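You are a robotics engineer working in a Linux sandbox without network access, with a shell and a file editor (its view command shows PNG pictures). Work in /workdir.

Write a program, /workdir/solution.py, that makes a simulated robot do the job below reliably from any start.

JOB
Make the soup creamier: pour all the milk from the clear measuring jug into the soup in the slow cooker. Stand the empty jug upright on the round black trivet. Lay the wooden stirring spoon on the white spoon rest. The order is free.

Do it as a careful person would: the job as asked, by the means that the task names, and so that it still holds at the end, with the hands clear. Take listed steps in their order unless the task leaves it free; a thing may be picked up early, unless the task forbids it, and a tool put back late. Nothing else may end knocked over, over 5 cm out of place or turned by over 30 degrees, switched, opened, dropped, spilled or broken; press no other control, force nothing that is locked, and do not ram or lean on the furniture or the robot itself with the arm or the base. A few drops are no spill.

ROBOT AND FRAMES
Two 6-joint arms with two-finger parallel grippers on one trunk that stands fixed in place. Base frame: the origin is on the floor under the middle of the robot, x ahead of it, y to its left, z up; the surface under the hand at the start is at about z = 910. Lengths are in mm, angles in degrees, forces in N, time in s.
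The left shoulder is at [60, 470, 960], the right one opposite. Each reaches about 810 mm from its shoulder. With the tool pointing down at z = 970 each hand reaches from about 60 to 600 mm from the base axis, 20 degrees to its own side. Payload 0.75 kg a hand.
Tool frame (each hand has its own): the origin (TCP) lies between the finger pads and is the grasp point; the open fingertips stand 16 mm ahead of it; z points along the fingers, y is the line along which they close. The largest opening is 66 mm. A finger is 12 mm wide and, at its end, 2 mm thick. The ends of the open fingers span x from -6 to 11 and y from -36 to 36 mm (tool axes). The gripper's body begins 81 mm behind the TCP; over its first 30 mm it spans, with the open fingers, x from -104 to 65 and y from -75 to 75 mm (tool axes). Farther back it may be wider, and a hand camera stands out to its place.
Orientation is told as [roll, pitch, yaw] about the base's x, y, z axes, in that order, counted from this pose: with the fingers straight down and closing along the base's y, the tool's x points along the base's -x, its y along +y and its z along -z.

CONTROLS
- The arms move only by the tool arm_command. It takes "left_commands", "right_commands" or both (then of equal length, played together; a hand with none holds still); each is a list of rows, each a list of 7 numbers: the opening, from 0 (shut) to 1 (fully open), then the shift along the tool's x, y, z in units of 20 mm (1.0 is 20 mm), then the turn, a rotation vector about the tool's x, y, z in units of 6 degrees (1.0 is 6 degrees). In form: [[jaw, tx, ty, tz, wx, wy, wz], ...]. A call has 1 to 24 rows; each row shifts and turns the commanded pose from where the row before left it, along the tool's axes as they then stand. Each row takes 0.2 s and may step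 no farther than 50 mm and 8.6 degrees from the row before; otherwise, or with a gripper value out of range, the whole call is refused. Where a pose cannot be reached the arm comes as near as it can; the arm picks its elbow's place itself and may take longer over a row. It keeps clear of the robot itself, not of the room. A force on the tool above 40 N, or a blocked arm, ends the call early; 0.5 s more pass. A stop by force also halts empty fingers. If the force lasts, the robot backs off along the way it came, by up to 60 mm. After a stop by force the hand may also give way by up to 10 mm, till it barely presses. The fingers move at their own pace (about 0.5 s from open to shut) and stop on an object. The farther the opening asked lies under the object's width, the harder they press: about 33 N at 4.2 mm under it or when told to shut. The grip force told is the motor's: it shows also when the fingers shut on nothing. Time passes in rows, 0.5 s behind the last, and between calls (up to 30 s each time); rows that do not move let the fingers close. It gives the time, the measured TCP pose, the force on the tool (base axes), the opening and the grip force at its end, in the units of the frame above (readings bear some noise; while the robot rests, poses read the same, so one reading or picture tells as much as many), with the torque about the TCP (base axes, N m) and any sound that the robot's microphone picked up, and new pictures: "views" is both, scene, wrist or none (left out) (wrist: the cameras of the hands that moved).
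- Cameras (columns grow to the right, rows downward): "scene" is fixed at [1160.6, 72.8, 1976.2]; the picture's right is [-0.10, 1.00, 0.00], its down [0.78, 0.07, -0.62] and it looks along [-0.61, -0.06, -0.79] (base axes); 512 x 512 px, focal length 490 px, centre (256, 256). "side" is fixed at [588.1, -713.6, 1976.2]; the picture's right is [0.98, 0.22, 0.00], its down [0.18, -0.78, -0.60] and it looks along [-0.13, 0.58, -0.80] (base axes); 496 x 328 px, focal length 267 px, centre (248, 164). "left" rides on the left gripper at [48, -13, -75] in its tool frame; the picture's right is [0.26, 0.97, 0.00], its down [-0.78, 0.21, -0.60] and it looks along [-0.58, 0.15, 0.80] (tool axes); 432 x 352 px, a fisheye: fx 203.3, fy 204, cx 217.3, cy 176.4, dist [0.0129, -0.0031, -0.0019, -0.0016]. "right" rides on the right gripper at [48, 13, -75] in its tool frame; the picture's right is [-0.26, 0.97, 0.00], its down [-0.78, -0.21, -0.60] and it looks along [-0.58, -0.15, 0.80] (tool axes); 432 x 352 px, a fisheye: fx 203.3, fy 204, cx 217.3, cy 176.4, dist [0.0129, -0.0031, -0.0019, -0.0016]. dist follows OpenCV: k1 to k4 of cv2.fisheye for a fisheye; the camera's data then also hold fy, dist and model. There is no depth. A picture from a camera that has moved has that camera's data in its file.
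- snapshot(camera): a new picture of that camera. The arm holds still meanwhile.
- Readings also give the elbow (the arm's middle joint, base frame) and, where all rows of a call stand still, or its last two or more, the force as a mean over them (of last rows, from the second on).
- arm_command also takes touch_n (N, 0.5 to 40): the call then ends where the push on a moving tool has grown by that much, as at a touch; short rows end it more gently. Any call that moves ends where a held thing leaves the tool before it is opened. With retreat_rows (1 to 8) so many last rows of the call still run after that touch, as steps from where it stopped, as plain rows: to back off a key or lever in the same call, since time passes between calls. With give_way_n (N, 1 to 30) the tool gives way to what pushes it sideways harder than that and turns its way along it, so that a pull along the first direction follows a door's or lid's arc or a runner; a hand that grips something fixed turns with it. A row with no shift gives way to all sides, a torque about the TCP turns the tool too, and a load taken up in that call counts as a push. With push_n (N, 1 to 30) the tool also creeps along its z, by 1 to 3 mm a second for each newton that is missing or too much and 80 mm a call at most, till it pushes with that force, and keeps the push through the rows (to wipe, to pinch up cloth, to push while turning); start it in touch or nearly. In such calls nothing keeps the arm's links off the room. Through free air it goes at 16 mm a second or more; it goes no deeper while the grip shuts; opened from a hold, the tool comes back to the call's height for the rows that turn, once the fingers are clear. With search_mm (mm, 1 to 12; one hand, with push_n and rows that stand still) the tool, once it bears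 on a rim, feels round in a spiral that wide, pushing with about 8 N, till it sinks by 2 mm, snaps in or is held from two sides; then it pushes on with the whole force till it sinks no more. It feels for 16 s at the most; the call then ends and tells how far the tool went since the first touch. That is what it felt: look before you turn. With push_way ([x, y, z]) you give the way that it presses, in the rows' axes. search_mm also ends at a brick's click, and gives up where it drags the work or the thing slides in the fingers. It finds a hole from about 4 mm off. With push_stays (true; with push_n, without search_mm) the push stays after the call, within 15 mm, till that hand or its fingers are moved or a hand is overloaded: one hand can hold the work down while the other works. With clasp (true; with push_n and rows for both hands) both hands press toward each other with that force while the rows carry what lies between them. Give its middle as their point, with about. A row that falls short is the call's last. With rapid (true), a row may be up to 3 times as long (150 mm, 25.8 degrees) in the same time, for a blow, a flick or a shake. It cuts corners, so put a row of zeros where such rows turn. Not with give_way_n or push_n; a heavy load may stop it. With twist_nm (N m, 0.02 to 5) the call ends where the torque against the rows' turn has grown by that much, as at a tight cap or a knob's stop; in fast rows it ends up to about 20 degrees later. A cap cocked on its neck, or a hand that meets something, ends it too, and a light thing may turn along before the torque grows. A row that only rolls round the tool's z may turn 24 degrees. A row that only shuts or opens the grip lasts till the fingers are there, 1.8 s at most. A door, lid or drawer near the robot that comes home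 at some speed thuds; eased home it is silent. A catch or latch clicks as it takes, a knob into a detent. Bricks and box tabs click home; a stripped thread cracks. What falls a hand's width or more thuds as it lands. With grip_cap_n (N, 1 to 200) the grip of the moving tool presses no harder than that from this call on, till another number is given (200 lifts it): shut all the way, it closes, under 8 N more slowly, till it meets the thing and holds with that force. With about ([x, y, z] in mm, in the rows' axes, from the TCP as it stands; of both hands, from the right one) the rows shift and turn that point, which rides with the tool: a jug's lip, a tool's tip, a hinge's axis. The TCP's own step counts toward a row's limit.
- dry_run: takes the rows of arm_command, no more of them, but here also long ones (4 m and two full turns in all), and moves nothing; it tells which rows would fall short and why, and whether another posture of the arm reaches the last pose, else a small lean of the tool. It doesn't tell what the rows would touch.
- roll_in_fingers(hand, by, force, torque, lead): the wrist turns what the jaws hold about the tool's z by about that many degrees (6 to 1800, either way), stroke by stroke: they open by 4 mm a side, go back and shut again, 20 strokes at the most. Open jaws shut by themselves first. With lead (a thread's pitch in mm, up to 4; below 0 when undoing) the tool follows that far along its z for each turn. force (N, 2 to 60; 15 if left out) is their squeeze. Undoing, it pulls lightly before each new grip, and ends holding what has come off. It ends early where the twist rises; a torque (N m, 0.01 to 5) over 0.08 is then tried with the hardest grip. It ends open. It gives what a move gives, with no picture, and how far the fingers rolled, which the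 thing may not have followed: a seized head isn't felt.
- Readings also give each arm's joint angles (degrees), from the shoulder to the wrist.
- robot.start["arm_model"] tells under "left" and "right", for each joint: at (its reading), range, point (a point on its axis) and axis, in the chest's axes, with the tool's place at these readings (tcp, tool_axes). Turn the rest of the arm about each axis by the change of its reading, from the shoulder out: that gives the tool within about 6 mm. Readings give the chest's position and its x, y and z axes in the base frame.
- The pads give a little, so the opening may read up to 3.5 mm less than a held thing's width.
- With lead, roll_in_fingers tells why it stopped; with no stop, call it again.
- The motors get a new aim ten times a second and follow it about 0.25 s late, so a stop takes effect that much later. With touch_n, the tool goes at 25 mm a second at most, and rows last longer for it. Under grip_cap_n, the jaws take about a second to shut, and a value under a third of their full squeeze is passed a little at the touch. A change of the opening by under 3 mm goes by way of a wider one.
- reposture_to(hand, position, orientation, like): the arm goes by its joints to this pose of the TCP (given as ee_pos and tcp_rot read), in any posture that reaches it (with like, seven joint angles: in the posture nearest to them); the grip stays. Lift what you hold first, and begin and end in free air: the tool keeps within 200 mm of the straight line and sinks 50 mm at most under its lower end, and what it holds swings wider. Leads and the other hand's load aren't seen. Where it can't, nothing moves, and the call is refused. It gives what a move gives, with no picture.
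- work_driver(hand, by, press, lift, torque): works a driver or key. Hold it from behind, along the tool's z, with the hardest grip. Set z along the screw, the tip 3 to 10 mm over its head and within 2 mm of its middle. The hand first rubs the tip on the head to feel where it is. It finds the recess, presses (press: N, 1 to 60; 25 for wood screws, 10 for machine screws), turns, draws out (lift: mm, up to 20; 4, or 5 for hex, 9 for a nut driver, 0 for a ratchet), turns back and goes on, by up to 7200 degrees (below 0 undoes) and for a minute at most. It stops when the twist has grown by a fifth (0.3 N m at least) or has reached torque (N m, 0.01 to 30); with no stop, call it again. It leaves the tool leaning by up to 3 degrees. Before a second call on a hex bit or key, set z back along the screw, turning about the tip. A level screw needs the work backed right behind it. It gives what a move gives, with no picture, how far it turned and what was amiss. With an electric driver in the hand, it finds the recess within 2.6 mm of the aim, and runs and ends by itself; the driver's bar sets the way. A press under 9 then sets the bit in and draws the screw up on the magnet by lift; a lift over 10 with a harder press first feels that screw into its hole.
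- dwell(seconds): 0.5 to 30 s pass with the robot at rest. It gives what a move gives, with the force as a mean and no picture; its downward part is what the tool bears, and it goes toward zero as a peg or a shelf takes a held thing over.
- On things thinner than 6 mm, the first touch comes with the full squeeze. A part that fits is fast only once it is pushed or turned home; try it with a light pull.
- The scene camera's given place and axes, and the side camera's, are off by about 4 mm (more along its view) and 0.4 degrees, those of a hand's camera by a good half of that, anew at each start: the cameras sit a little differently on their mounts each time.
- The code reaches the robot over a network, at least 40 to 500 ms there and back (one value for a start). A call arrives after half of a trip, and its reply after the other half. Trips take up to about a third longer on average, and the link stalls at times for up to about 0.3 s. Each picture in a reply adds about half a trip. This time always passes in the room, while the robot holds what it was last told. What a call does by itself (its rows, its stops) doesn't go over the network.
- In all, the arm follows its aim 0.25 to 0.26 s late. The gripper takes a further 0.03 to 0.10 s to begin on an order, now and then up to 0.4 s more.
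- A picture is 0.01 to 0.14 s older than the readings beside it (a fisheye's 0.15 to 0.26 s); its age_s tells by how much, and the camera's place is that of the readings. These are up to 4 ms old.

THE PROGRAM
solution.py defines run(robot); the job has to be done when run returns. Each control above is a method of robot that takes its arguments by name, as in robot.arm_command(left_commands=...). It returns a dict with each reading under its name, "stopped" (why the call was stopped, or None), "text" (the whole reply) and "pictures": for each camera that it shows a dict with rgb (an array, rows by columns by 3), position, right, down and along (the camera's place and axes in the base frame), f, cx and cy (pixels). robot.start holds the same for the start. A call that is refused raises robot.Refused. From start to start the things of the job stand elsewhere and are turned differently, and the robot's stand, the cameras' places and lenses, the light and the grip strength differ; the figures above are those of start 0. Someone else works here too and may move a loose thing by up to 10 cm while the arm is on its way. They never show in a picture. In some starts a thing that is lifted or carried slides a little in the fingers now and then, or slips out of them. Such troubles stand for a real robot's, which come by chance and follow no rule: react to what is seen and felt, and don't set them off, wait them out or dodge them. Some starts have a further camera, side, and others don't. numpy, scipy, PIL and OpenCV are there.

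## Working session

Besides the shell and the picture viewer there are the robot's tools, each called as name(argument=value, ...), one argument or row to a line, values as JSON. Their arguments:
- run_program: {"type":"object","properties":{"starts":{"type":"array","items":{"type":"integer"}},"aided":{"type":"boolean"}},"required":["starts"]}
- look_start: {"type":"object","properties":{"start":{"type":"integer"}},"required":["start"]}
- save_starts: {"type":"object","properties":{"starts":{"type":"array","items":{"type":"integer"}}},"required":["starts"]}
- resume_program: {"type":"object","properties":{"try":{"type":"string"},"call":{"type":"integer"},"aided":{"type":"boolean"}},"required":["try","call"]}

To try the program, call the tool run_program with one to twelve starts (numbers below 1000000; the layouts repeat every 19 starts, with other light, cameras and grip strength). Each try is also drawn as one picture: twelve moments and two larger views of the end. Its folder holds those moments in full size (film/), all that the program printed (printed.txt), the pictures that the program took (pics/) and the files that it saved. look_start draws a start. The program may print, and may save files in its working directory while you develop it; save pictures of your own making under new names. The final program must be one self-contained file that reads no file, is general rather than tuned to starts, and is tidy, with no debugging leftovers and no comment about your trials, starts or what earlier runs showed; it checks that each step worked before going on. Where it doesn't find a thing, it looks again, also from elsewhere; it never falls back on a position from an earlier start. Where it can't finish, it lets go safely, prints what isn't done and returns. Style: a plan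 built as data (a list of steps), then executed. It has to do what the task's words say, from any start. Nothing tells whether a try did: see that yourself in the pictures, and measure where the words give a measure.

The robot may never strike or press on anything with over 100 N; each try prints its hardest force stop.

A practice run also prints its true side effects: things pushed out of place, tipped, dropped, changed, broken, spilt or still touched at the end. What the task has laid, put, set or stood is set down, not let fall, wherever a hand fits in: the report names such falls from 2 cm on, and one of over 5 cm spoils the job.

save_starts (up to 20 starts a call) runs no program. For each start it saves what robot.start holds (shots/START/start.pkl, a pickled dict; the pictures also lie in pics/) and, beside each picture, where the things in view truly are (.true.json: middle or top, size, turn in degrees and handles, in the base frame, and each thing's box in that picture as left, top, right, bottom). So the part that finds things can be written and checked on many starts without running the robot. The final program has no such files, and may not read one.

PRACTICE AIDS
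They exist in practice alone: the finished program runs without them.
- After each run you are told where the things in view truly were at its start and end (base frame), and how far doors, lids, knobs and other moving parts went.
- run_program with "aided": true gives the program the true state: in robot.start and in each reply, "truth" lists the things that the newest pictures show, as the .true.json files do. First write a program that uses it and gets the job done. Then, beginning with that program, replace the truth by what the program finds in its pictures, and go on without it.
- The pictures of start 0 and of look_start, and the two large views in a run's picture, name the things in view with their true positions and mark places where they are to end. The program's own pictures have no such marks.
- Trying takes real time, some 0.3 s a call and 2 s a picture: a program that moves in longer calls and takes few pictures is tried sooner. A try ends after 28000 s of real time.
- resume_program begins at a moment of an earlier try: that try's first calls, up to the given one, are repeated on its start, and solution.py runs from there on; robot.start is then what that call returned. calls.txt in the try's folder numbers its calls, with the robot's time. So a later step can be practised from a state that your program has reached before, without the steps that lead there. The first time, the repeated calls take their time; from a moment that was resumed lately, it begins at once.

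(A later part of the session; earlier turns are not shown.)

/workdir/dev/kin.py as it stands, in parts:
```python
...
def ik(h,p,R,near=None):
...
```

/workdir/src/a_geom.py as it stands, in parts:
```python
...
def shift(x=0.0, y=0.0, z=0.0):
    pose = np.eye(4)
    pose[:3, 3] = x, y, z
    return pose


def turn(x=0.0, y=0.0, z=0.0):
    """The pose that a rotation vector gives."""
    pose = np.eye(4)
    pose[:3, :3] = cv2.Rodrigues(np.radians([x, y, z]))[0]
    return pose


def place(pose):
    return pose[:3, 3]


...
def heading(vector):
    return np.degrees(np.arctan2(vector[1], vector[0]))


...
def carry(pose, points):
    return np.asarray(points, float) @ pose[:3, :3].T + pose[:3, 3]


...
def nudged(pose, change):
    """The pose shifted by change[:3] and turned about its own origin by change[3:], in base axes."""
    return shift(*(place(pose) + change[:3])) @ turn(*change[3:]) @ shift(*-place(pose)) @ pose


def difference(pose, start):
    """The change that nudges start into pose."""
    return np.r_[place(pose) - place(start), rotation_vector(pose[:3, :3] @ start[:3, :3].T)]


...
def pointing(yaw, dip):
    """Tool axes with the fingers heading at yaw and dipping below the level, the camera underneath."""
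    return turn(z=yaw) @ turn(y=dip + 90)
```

View /workdir/dev/c.png

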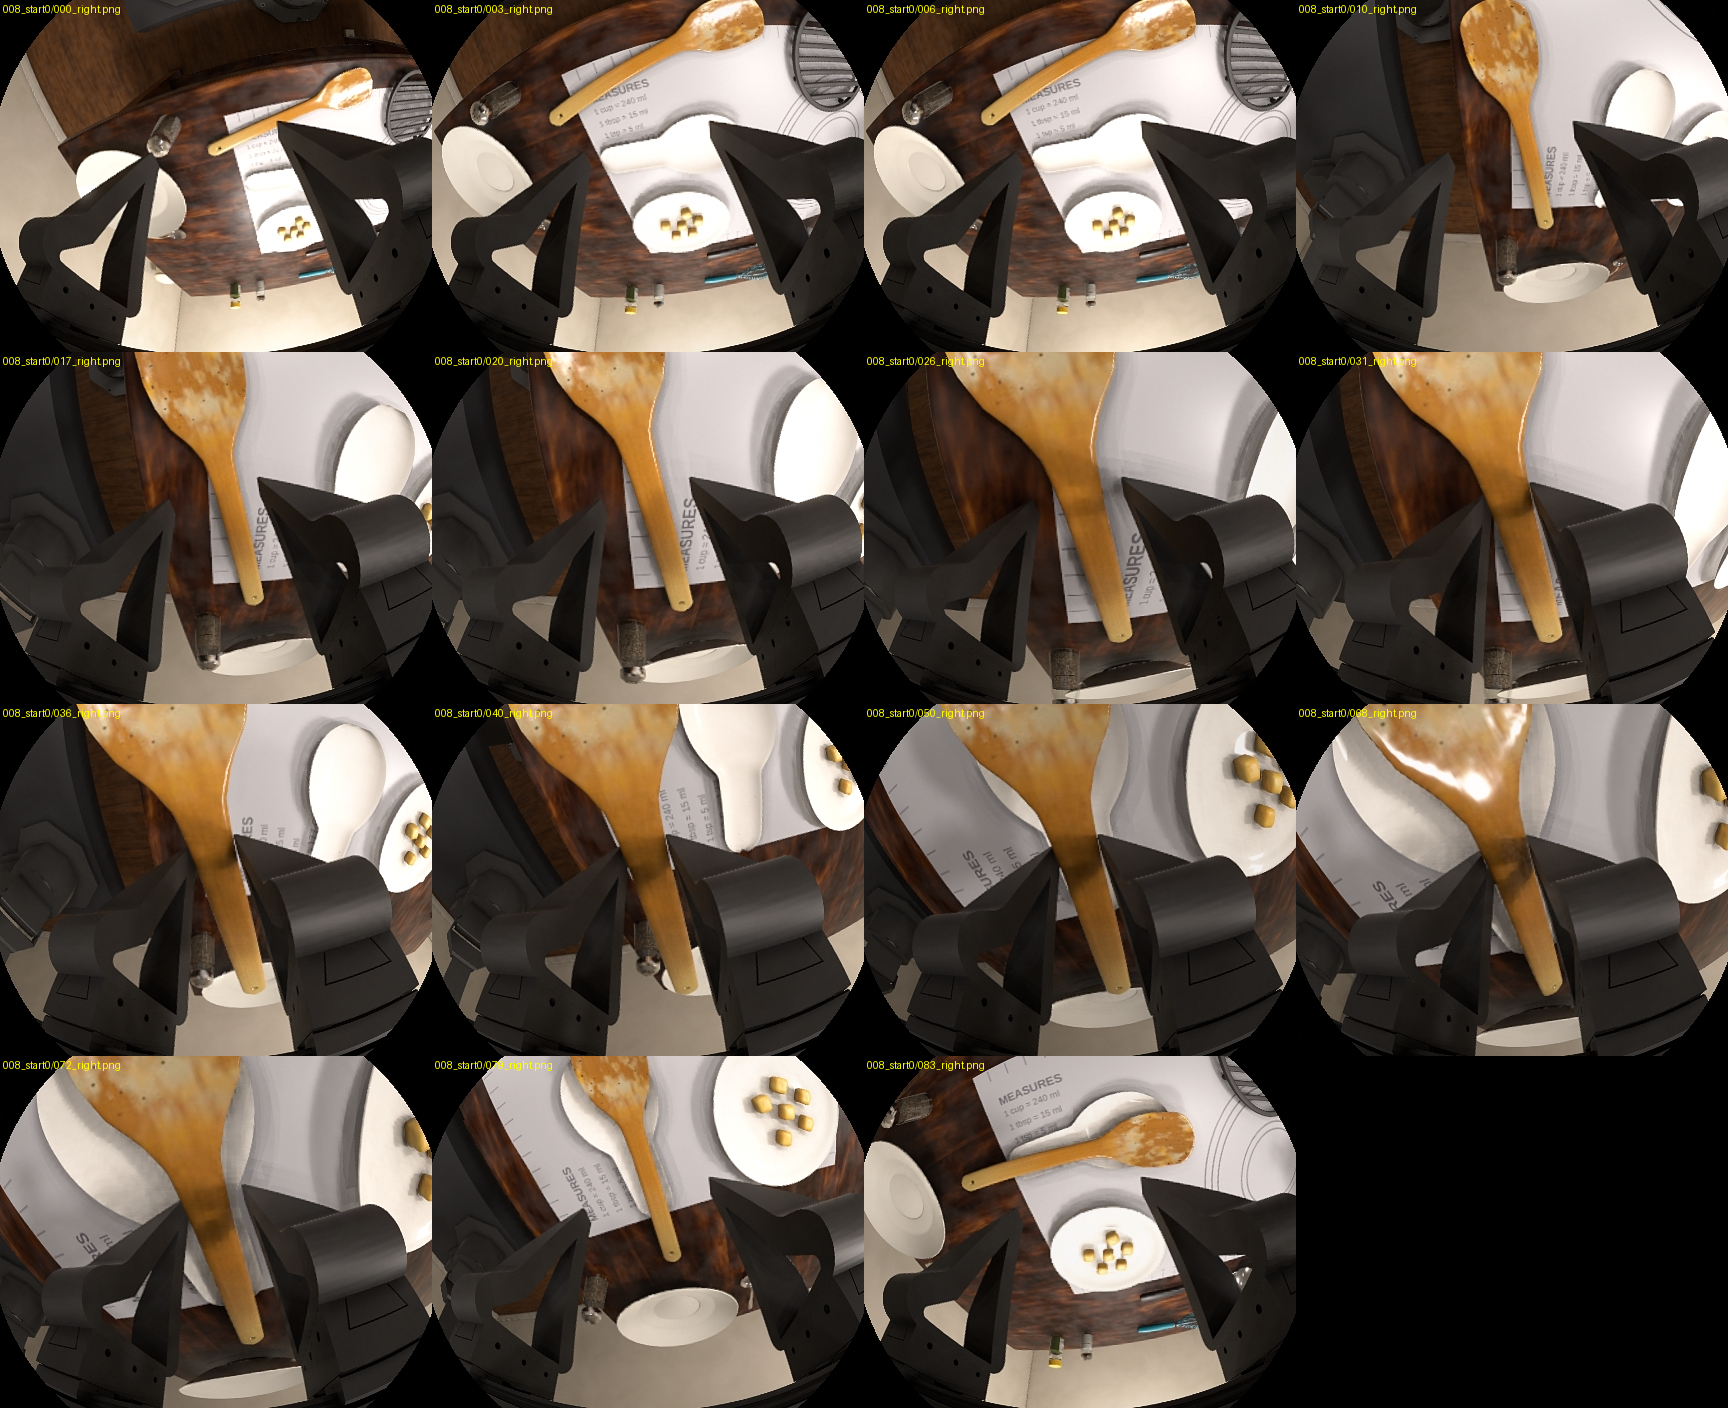

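```bash
cd /workdir; cat > dev/k2.py <<'E'
exec(open('/workdir/src/a_geom.py').read())
from kin import ik
np.set_printoptions(suppress=True,precision=0,linewidth=200)
def unit(v): return v/np.linalg.norm(v)
SH=np.array([60,470,960.])
def between(start, end, mm=15, degrees=3):
    change = difference(end, start)
    count = int(max(1, np.ceil(np.linalg.norm(change[:3]) / mm), np.ceil(np.linalg.norm(change[3:]) / degrees)))
    return [nudged(start, change * (i + 1) / count) for i in range(count)]
def stretch(P): return np.linalg.norm(carry(P,(0,0,-199.7))-SH)/605.8
LIP=np.array([-72,0,145.])
def path(C,J,side,V,off=45,OFF=30):
    G=shift(95.5,0,100)@pointing(-90*side,15)
    st=lambda dip,back:J@shift(95.5,0,100)@pointing(-90*side,dip)@shift(z=-back)
    u=unit(C-SH[:2])
    def pour(th,back=0):
        z=1178+max(0,145*np.cos(np.radians(th))-22*np.sin(np.radians(th)))
        c=[shift(*(C-(off+back)*u),z)@turn(z=y+90*side)@turn(y=-th)@shift(*-LIP)@G for y in np.arange(-110,60,1.)]
        return min(c,key=stretch)
    b=heading(V-SH[:2]); P=shift(*V,929)@turn(z=b+OFF*side+90*side)@G
    W=[('home',shift(300,470,1158)@pointing(0,90)),('over',shift(*place(J)[:2],980)@pointing(0,65)@shift(z=-280)),('s45',st(45,150)),('s15',st(15,95)),('grasp',st(15,-4)),('up',shift(z=290)@st(15,0))]
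    W+=[('p%d'%t,pour(t,max(0,50-t))) for t in(0,20,40,60,70,80,90,100,105,80,50,0)]
    W+=[('high',shift(z=270)@P),('place',P),('out',P@shift(z=-80)),('rise',shift(z=200)@P@shift(z=-80)@turn(y=30)),('home',W[0][1])]
    q=ik('left',place(W[0][1]),W[0][1][:3,:3]); out=[]
    for (_,A),(n,B) in zip(W,W[1:]):
        jump=0;m5=999;ms=0
        for X in between(A,B):
            r=ik('left',place(X),X[:3,:3],q); ms=max(ms,stretch(X))
            if r is None: continue
            jump=max(jump,np.abs(r-q).max()); q=r; m5=min(m5,abs(q[4]))
        out.append((n,q,jump,m5,ms))
    return out
if __name__=='__main__':
  for C,j,yaw in(((650,250),(380,151),90),((700,300),(430,201),90),((650,250),(371,138),-98),((600,200),(337,88),-87),((600,300),(336,190),-95)):
    C=np.array(C,float); print(C,yaw)
    for n,q,jump,m5,ms in path(C,shift(*j,910)@turn(z=yaw),np.sign(yaw),C-(230,330)): print('   %-6s'%n,q,'jump %.0f min q5 %.0f stretch %.3f'%(jump,m5,ms))
E
cd dev; OMP_NUM_THREADS=1 python3 k2.py
```

```text
[650. 250.] 90
   over   [-70.   5.  52.  25. 111. -58.] jump 4 min q5 105 stretch 0.937
   s45    [-72. -24. 114.  44.  77. -77.] jump 8 min q5 77 stretch 0.910
   s15    [ -81.  -14.  141.   83.   74. -125.] jump 5 min q5 71 stretch 0.604
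   grasp  [ -60.   -4.  137.   99.   58. -131.] jump 3 min q5 58 stretch 0.459
   up     [-60. -17.  90.  65.  68. -64.] jump 4 min q5 57 stretch 0.773
   p0     [-21. -14.  92.  58.  50. -59.] jump 3 min q5 50 stretch 0.769
   p20    [-20.  -6.  76.  54.  55. -31.] jump 4 min q5 50 stretch 0.846
   p40    [-20.   3.  61.  53.  55.  -6.] jump 4 min q5 55 stretch 0.907
   p60    [-21.   9.  54.  51.  49.  17.] jump 3 min q5 49 stretch 0.931
   p70    [-20.  10.  56.  47.  40.  28.] jump 3 min q5 40 stretch 0.929
   p80    [-20.   9.  61.  45.  31.  38.] jump 2 min q5 31 stretch 0.921
   p90    [-21.  10.  61.  36.  24.  56.] jump 4 min q5 24 stretch 0.907
   p100   [-20.   9.  63.  15.  16.  85.] jump 8 min q5 16 stretch 0.905
   p105   [-20.   8.  65.  -0.  13. 105.] jump 7 min q5 13 stretch 0.896
   p80    [-20.   9.  61.  45.  31.  38.] jump 11 min q5 14 stretch 0.908
   p50    [-21.   8.  55.  52.  54.   6.] jump 4 min q5 32 stretch 0.929
   p0     [-21. -14.  92.  58.  50. -59.] jump 4 min q5 50 stretch 0.919
   high   [-59.  24.  37.  39.  53. -35.] jump 5 min q5 50 stretch 0.975
   place  [ -59.   23.   93.  104.   32. -115.] jump 7 min q5 31 stretch 0.959
   out    [ -65.   11.  107.  103.   37. -117.] jump 3 min q5 33 stretch 0.742
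   rise   [-60.  27.  23.  23.  90. -25.] jump 18 min q5 35 stretch 0.995
   home   [  0. -20.  91.   0. 108.   0.] jump 9 min q5 86 stretch 0.984
[700. 300.] 90
   over   [-58.  -0.  59.  22. 106. -49.] jump 4 min q5 104 stretch 0.915
   s45    [-55. -28. 117.  39.  67. -63.] jump 7 min q5 67 stretch 0.887
   s15    [ -64.  -21.  147.   93.   60. -123.] jump 7 min q5 57 stretch 0.579
   grasp  [ -44.   -6.  138.  113.   47. -136.] jump 4 min q5 47 stretch 0.446
   up     [-44. -19.  91.  56.  54. -55.] jump 5 min q5 42 stretch 0.765
   p0     [-15.  -8.  85.  57.  49. -58.] jump 2 min q5 49 stretch 0.798
   p20    [-15.   0.  68.  54.  56. -31.] jump 4 min q5 50 stretch 0.879
   p40    [-15.  11.  50.  52.  58.  -4.] jump 4 min q5 56 stretch 0.942
   p60    [-15.  18.  41.  47.  51.  22.] jump 4 min q5 51 stretch 0.968
   p70    [-15.  19.  43.  45.  44.  32.] jump 2 min q5 44 stretch 0.966
   p80    [-15.  18.  49.  42.  34.  43.] jump 3 min q5 34 stretch 0.958
   p90    [-15.  18.  49.  30.  26.  63.] jump 5 min q5 26 stretch 0.946
   p100   [-15.  16.  52.  14.  20.  86.] jump 6 min q5 20 stretch 0.944
   p105   [-15.  15.  54.   2.  17. 103.] jump 6 min q5 17 stretch 0.935
   p80    [-15.  18.  49.  42.  34.  43.] jump 9 min q5 17 stretch 0.947
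   p50    [-15.  17.  42.  49.  56.  10.] jump 4 min q5 35 stretch 0.964
   p0     [-15.  -8.  85.  57.  49. -58.] jump 5 min q5 49 stretch 0.955
   high   [-52.  21.  43.  41.  51. -37.] jump 4 min q5 49 stretch 0.962
   place  [ -52.   21.   96.  106.   32. -118.] jump 6 min q5 31 stretch 0.945
   out    [ -59.    9.  110.  103.   38. -118.] jump 3 min q5 33 stretch 0.725
   rise   [-54.  22.  33.  23.  86. -27.] jump 13 min q5 35 stretch 0.982
   home   [  0. -20.  91.   0. 108.   0.] jump 6 min q5 85 stretch 0.972
[650. 250.] -98
   over   [-72.   8.  49.  26. 113. -59.] jump 5 min q5 106 stretch 0.946
   s45    [-82.   7.  82.  44.  80. -78.] jump 5 min q5 80 stretch 0.931
   s15    [ -88.   13.  107.   82.   74. -118.] jump 4 min q5 72 stretch 0.800
   grasp  [ -75.   20.  102.   89.   62. -119.] jump 2 min q5 62 stretch 0.705
   up     [-75.  16.  51.  66.  76. -61.] jump 5 min q5 63 stretch 0.940
   p0     [-21. -14.  92. -57.  48.  58.] jump 14 min q5 29 stretch 0.919
   p20    [-21.  -6.  76. -55.  55.  31.] jump 4 min q5 49 stretch 0.846
   p40    [-21.   3.  61. -53.  56.   6.] jump 4 min q5 55 stretch 0.907
   p60    [-21.   9.  54. -49.  48. -18.] jump 3 min q5 48 stretch 0.931
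   p70    [-21.  10.  56. -48.  40. -28.] jump 2 min q5 40 stretch 0.929
   p80    [-21.   9.  61. -45.  31. -38.] jump 2 min q5 31 stretch 0.921
   p90    [-21.  10.  61. -33.  23. -59.] jump 5 min q5 23 stretch 0.907
   p100   [-20.   9.  63. -16.  16. -85.] jump 7 min q5 16 stretch 0.905
   p105   [ -20.    8.   65.   -0.   13. -104.] jump 7 min q5 13 stretch 0.896
   p80    [-21.   9.  61. -45.  31. -38.] jump 11 min q5 14 stretch 0.908
   p50    [-21.   8.  55. -51.  53.  -7.] jump 4 min q5 32 stretch 0.929
   p0     [-21. -14.  92. -57.  48.  58.] jump 4 min q5 48 stretch 0.919
   high   [-55.  24.  37. -39.  53.  35.] jump 7 min q5 44 stretch 0.975
   place  [ -55.   23.   93. -104.   32.  115.] jump 7 min q5 31 stretch 0.959
   out    [ -49.   11.  107. -103.   37.  117.] jump 3 min q5 33 stretch 0.742
   rise   [-53.  27.  23. -23.  90.  25.] jump 18 min q5 35 stretch 0.995
   home   [  0. -20.  91.   0. 108.   0.] jump 10 min q5 83 stretch 0.981
[600. 200.] -87
   over   [-79.  20.  29.  29. 122. -61.] jump 9 min q5 106 stretch 0.988
   s45    [-86.  29.  48.  46.  98. -80.] jump 5 min q5 98 stretch 0.981
   s15    [ -90.   32.   77.   75.   88. -109.] jump 5 min q5 88 stretch 0.935
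   grasp  [ -79.   34.   78.   79.   77. -110.] jump 2 min q5 77 stretch 0.836
   up     [-80.  42.  14.  73.  92. -56.] jump 16 min q5 78 stretch 1.043
   p0     [-26. -19.  96. -57.  50.  58.] jump 17 min q5 29 stretch 1.019
   p20    [-27. -11.  81. -55.  55.  31.] jump 4 min q5 51 stretch 0.821
   p40    [-27.  -2.  68. -54.  55.   7.] jump 4 min q5 55 stretch 0.881
   p60    [-26.   3.  62. -52.  47. -14.] jump 3 min q5 47 stretch 0.903
   p70    [-27.   4.  64. -49.  39. -26.] jump 3 min q5 39 stretch 0.901
   p80    [-27.   4.  68. -48.  29. -36.] jump 2 min q5 29 stretch 0.891
   p90    [-26.   4.  69. -39.  22. -53.] jump 4 min q5 22 stretch 0.877
   p100   [-27.   3.  71. -17.  15. -84.] jump 8 min q5 15 stretch 0.875
   p105   [ -27.    2.   72.    1.   12. -105.] jump 8 min q5 12 stretch 0.866
   p80    [-27.   4.  68. -48.  29. -36.] jump 12 min q5 12 stretch 0.878
   p50    [-26.   2.  63. -53.  53.  -4.] jump 4 min q5 31 stretch 0.901
   p0     [-26. -19.  96. -57.  50.  58.] jump 4 min q5 50 stretch 0.892
   high   [-61.  34.  20. -36.  59.  30.] jump 14 min q5 44 stretch 0.997
   place  [ -61.   26.   88. -101.   31.  112.] jump 14 min q5 31 stretch 0.981
   out    [ -55.   14.  103. -101.   37.  115.] jump 3 min q5 32 stretch 0.770
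   rise   [-59.  26.  29. -24.  83.  28.] jump 14 min q5 35 stretch 1.016
   home   [  0. -20.  91.   0. 108.   0.] jump 8 min q5 84 stretch 1.002
[600. 300.] -95
   over   [-75.  -6.  66.  26. 111. -64.] jump 4 min q5 106 stretch 0.890
   s45    [-87.  -1.  92.  45.  84. -84.] jump 4 min q5 84 stretch 0.875
   s15    [ -93.    8.  115.   79.   80. -122.] jump 4 min q5 78 stretch 0.746
   grasp  [ -78.   13.  113.   88.   67. -124.] jump 2 min q5 67 stretch 0.629
   up     [-78.   4.  67.  70.  80. -67.] jump 4 min q5 67 stretch 0.885
   p0     [-18. -26. 101. -55.  49.  56.] jump 14 min q5 31 stretch 0.865
   p20    [-18. -18.  87. -54.  55.  31.] jump 4 min q5 50 stretch 0.788
   p40    [-18. -10.  76. -54.  54.   8.] jump 3 min q5 54 stretch 0.846
   p60    [-18.  -4.  72. -52.  45. -14.] jump 3 min q5 45 stretch 0.865
   p70    [-18.  -4.  74. -51.  38. -24.] jump 2 min q5 38 stretch 0.862
   p80    [-18.  -4.  78. -50.  28. -33.] jump 2 min q5 28 stretch 0.851
   p90    [-18.  -4.  78. -38.  20. -53.] jump 5 min q5 20 stretch 0.836
   p100   [-17.  -5.  80. -19.  13. -81.] jump 7 min q5 13 stretch 0.833
   p105   [ -17.   -5.   81.   -0.   10. -104.] jump 9 min q5 10 stretch 0.825
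   p80    [-18.  -4.  78. -50.  28. -33.] jump 13 min q5 11 stretch 0.837
   p50    [-18.  -6.  72. -53.  51.  -3.] jump 4 min q5 30 stretch 0.864
   p0     [-18. -26. 101. -55.  49.  56.] jump 4 min q5 49 stretch 0.855
   high   [-56.   6.  65. -45.  47.  44.] jump 3 min q5 43 stretch 0.892
   place  [ -56.   12.  110. -113.   34.  126.] jump 5 min q5 31 stretch 0.875
   out    [ -49.   -1.  123. -106.   40.  122.] jump 2 min q5 35 stretch 0.633
   rise   [-54.   5.  58. -24.  79.  31.] jump 10 min q5 36 stretch 0.919
   home   [  0. -20.  91.   0. 108.   0.] jump 3 min q5 79 stretch 0.909
```

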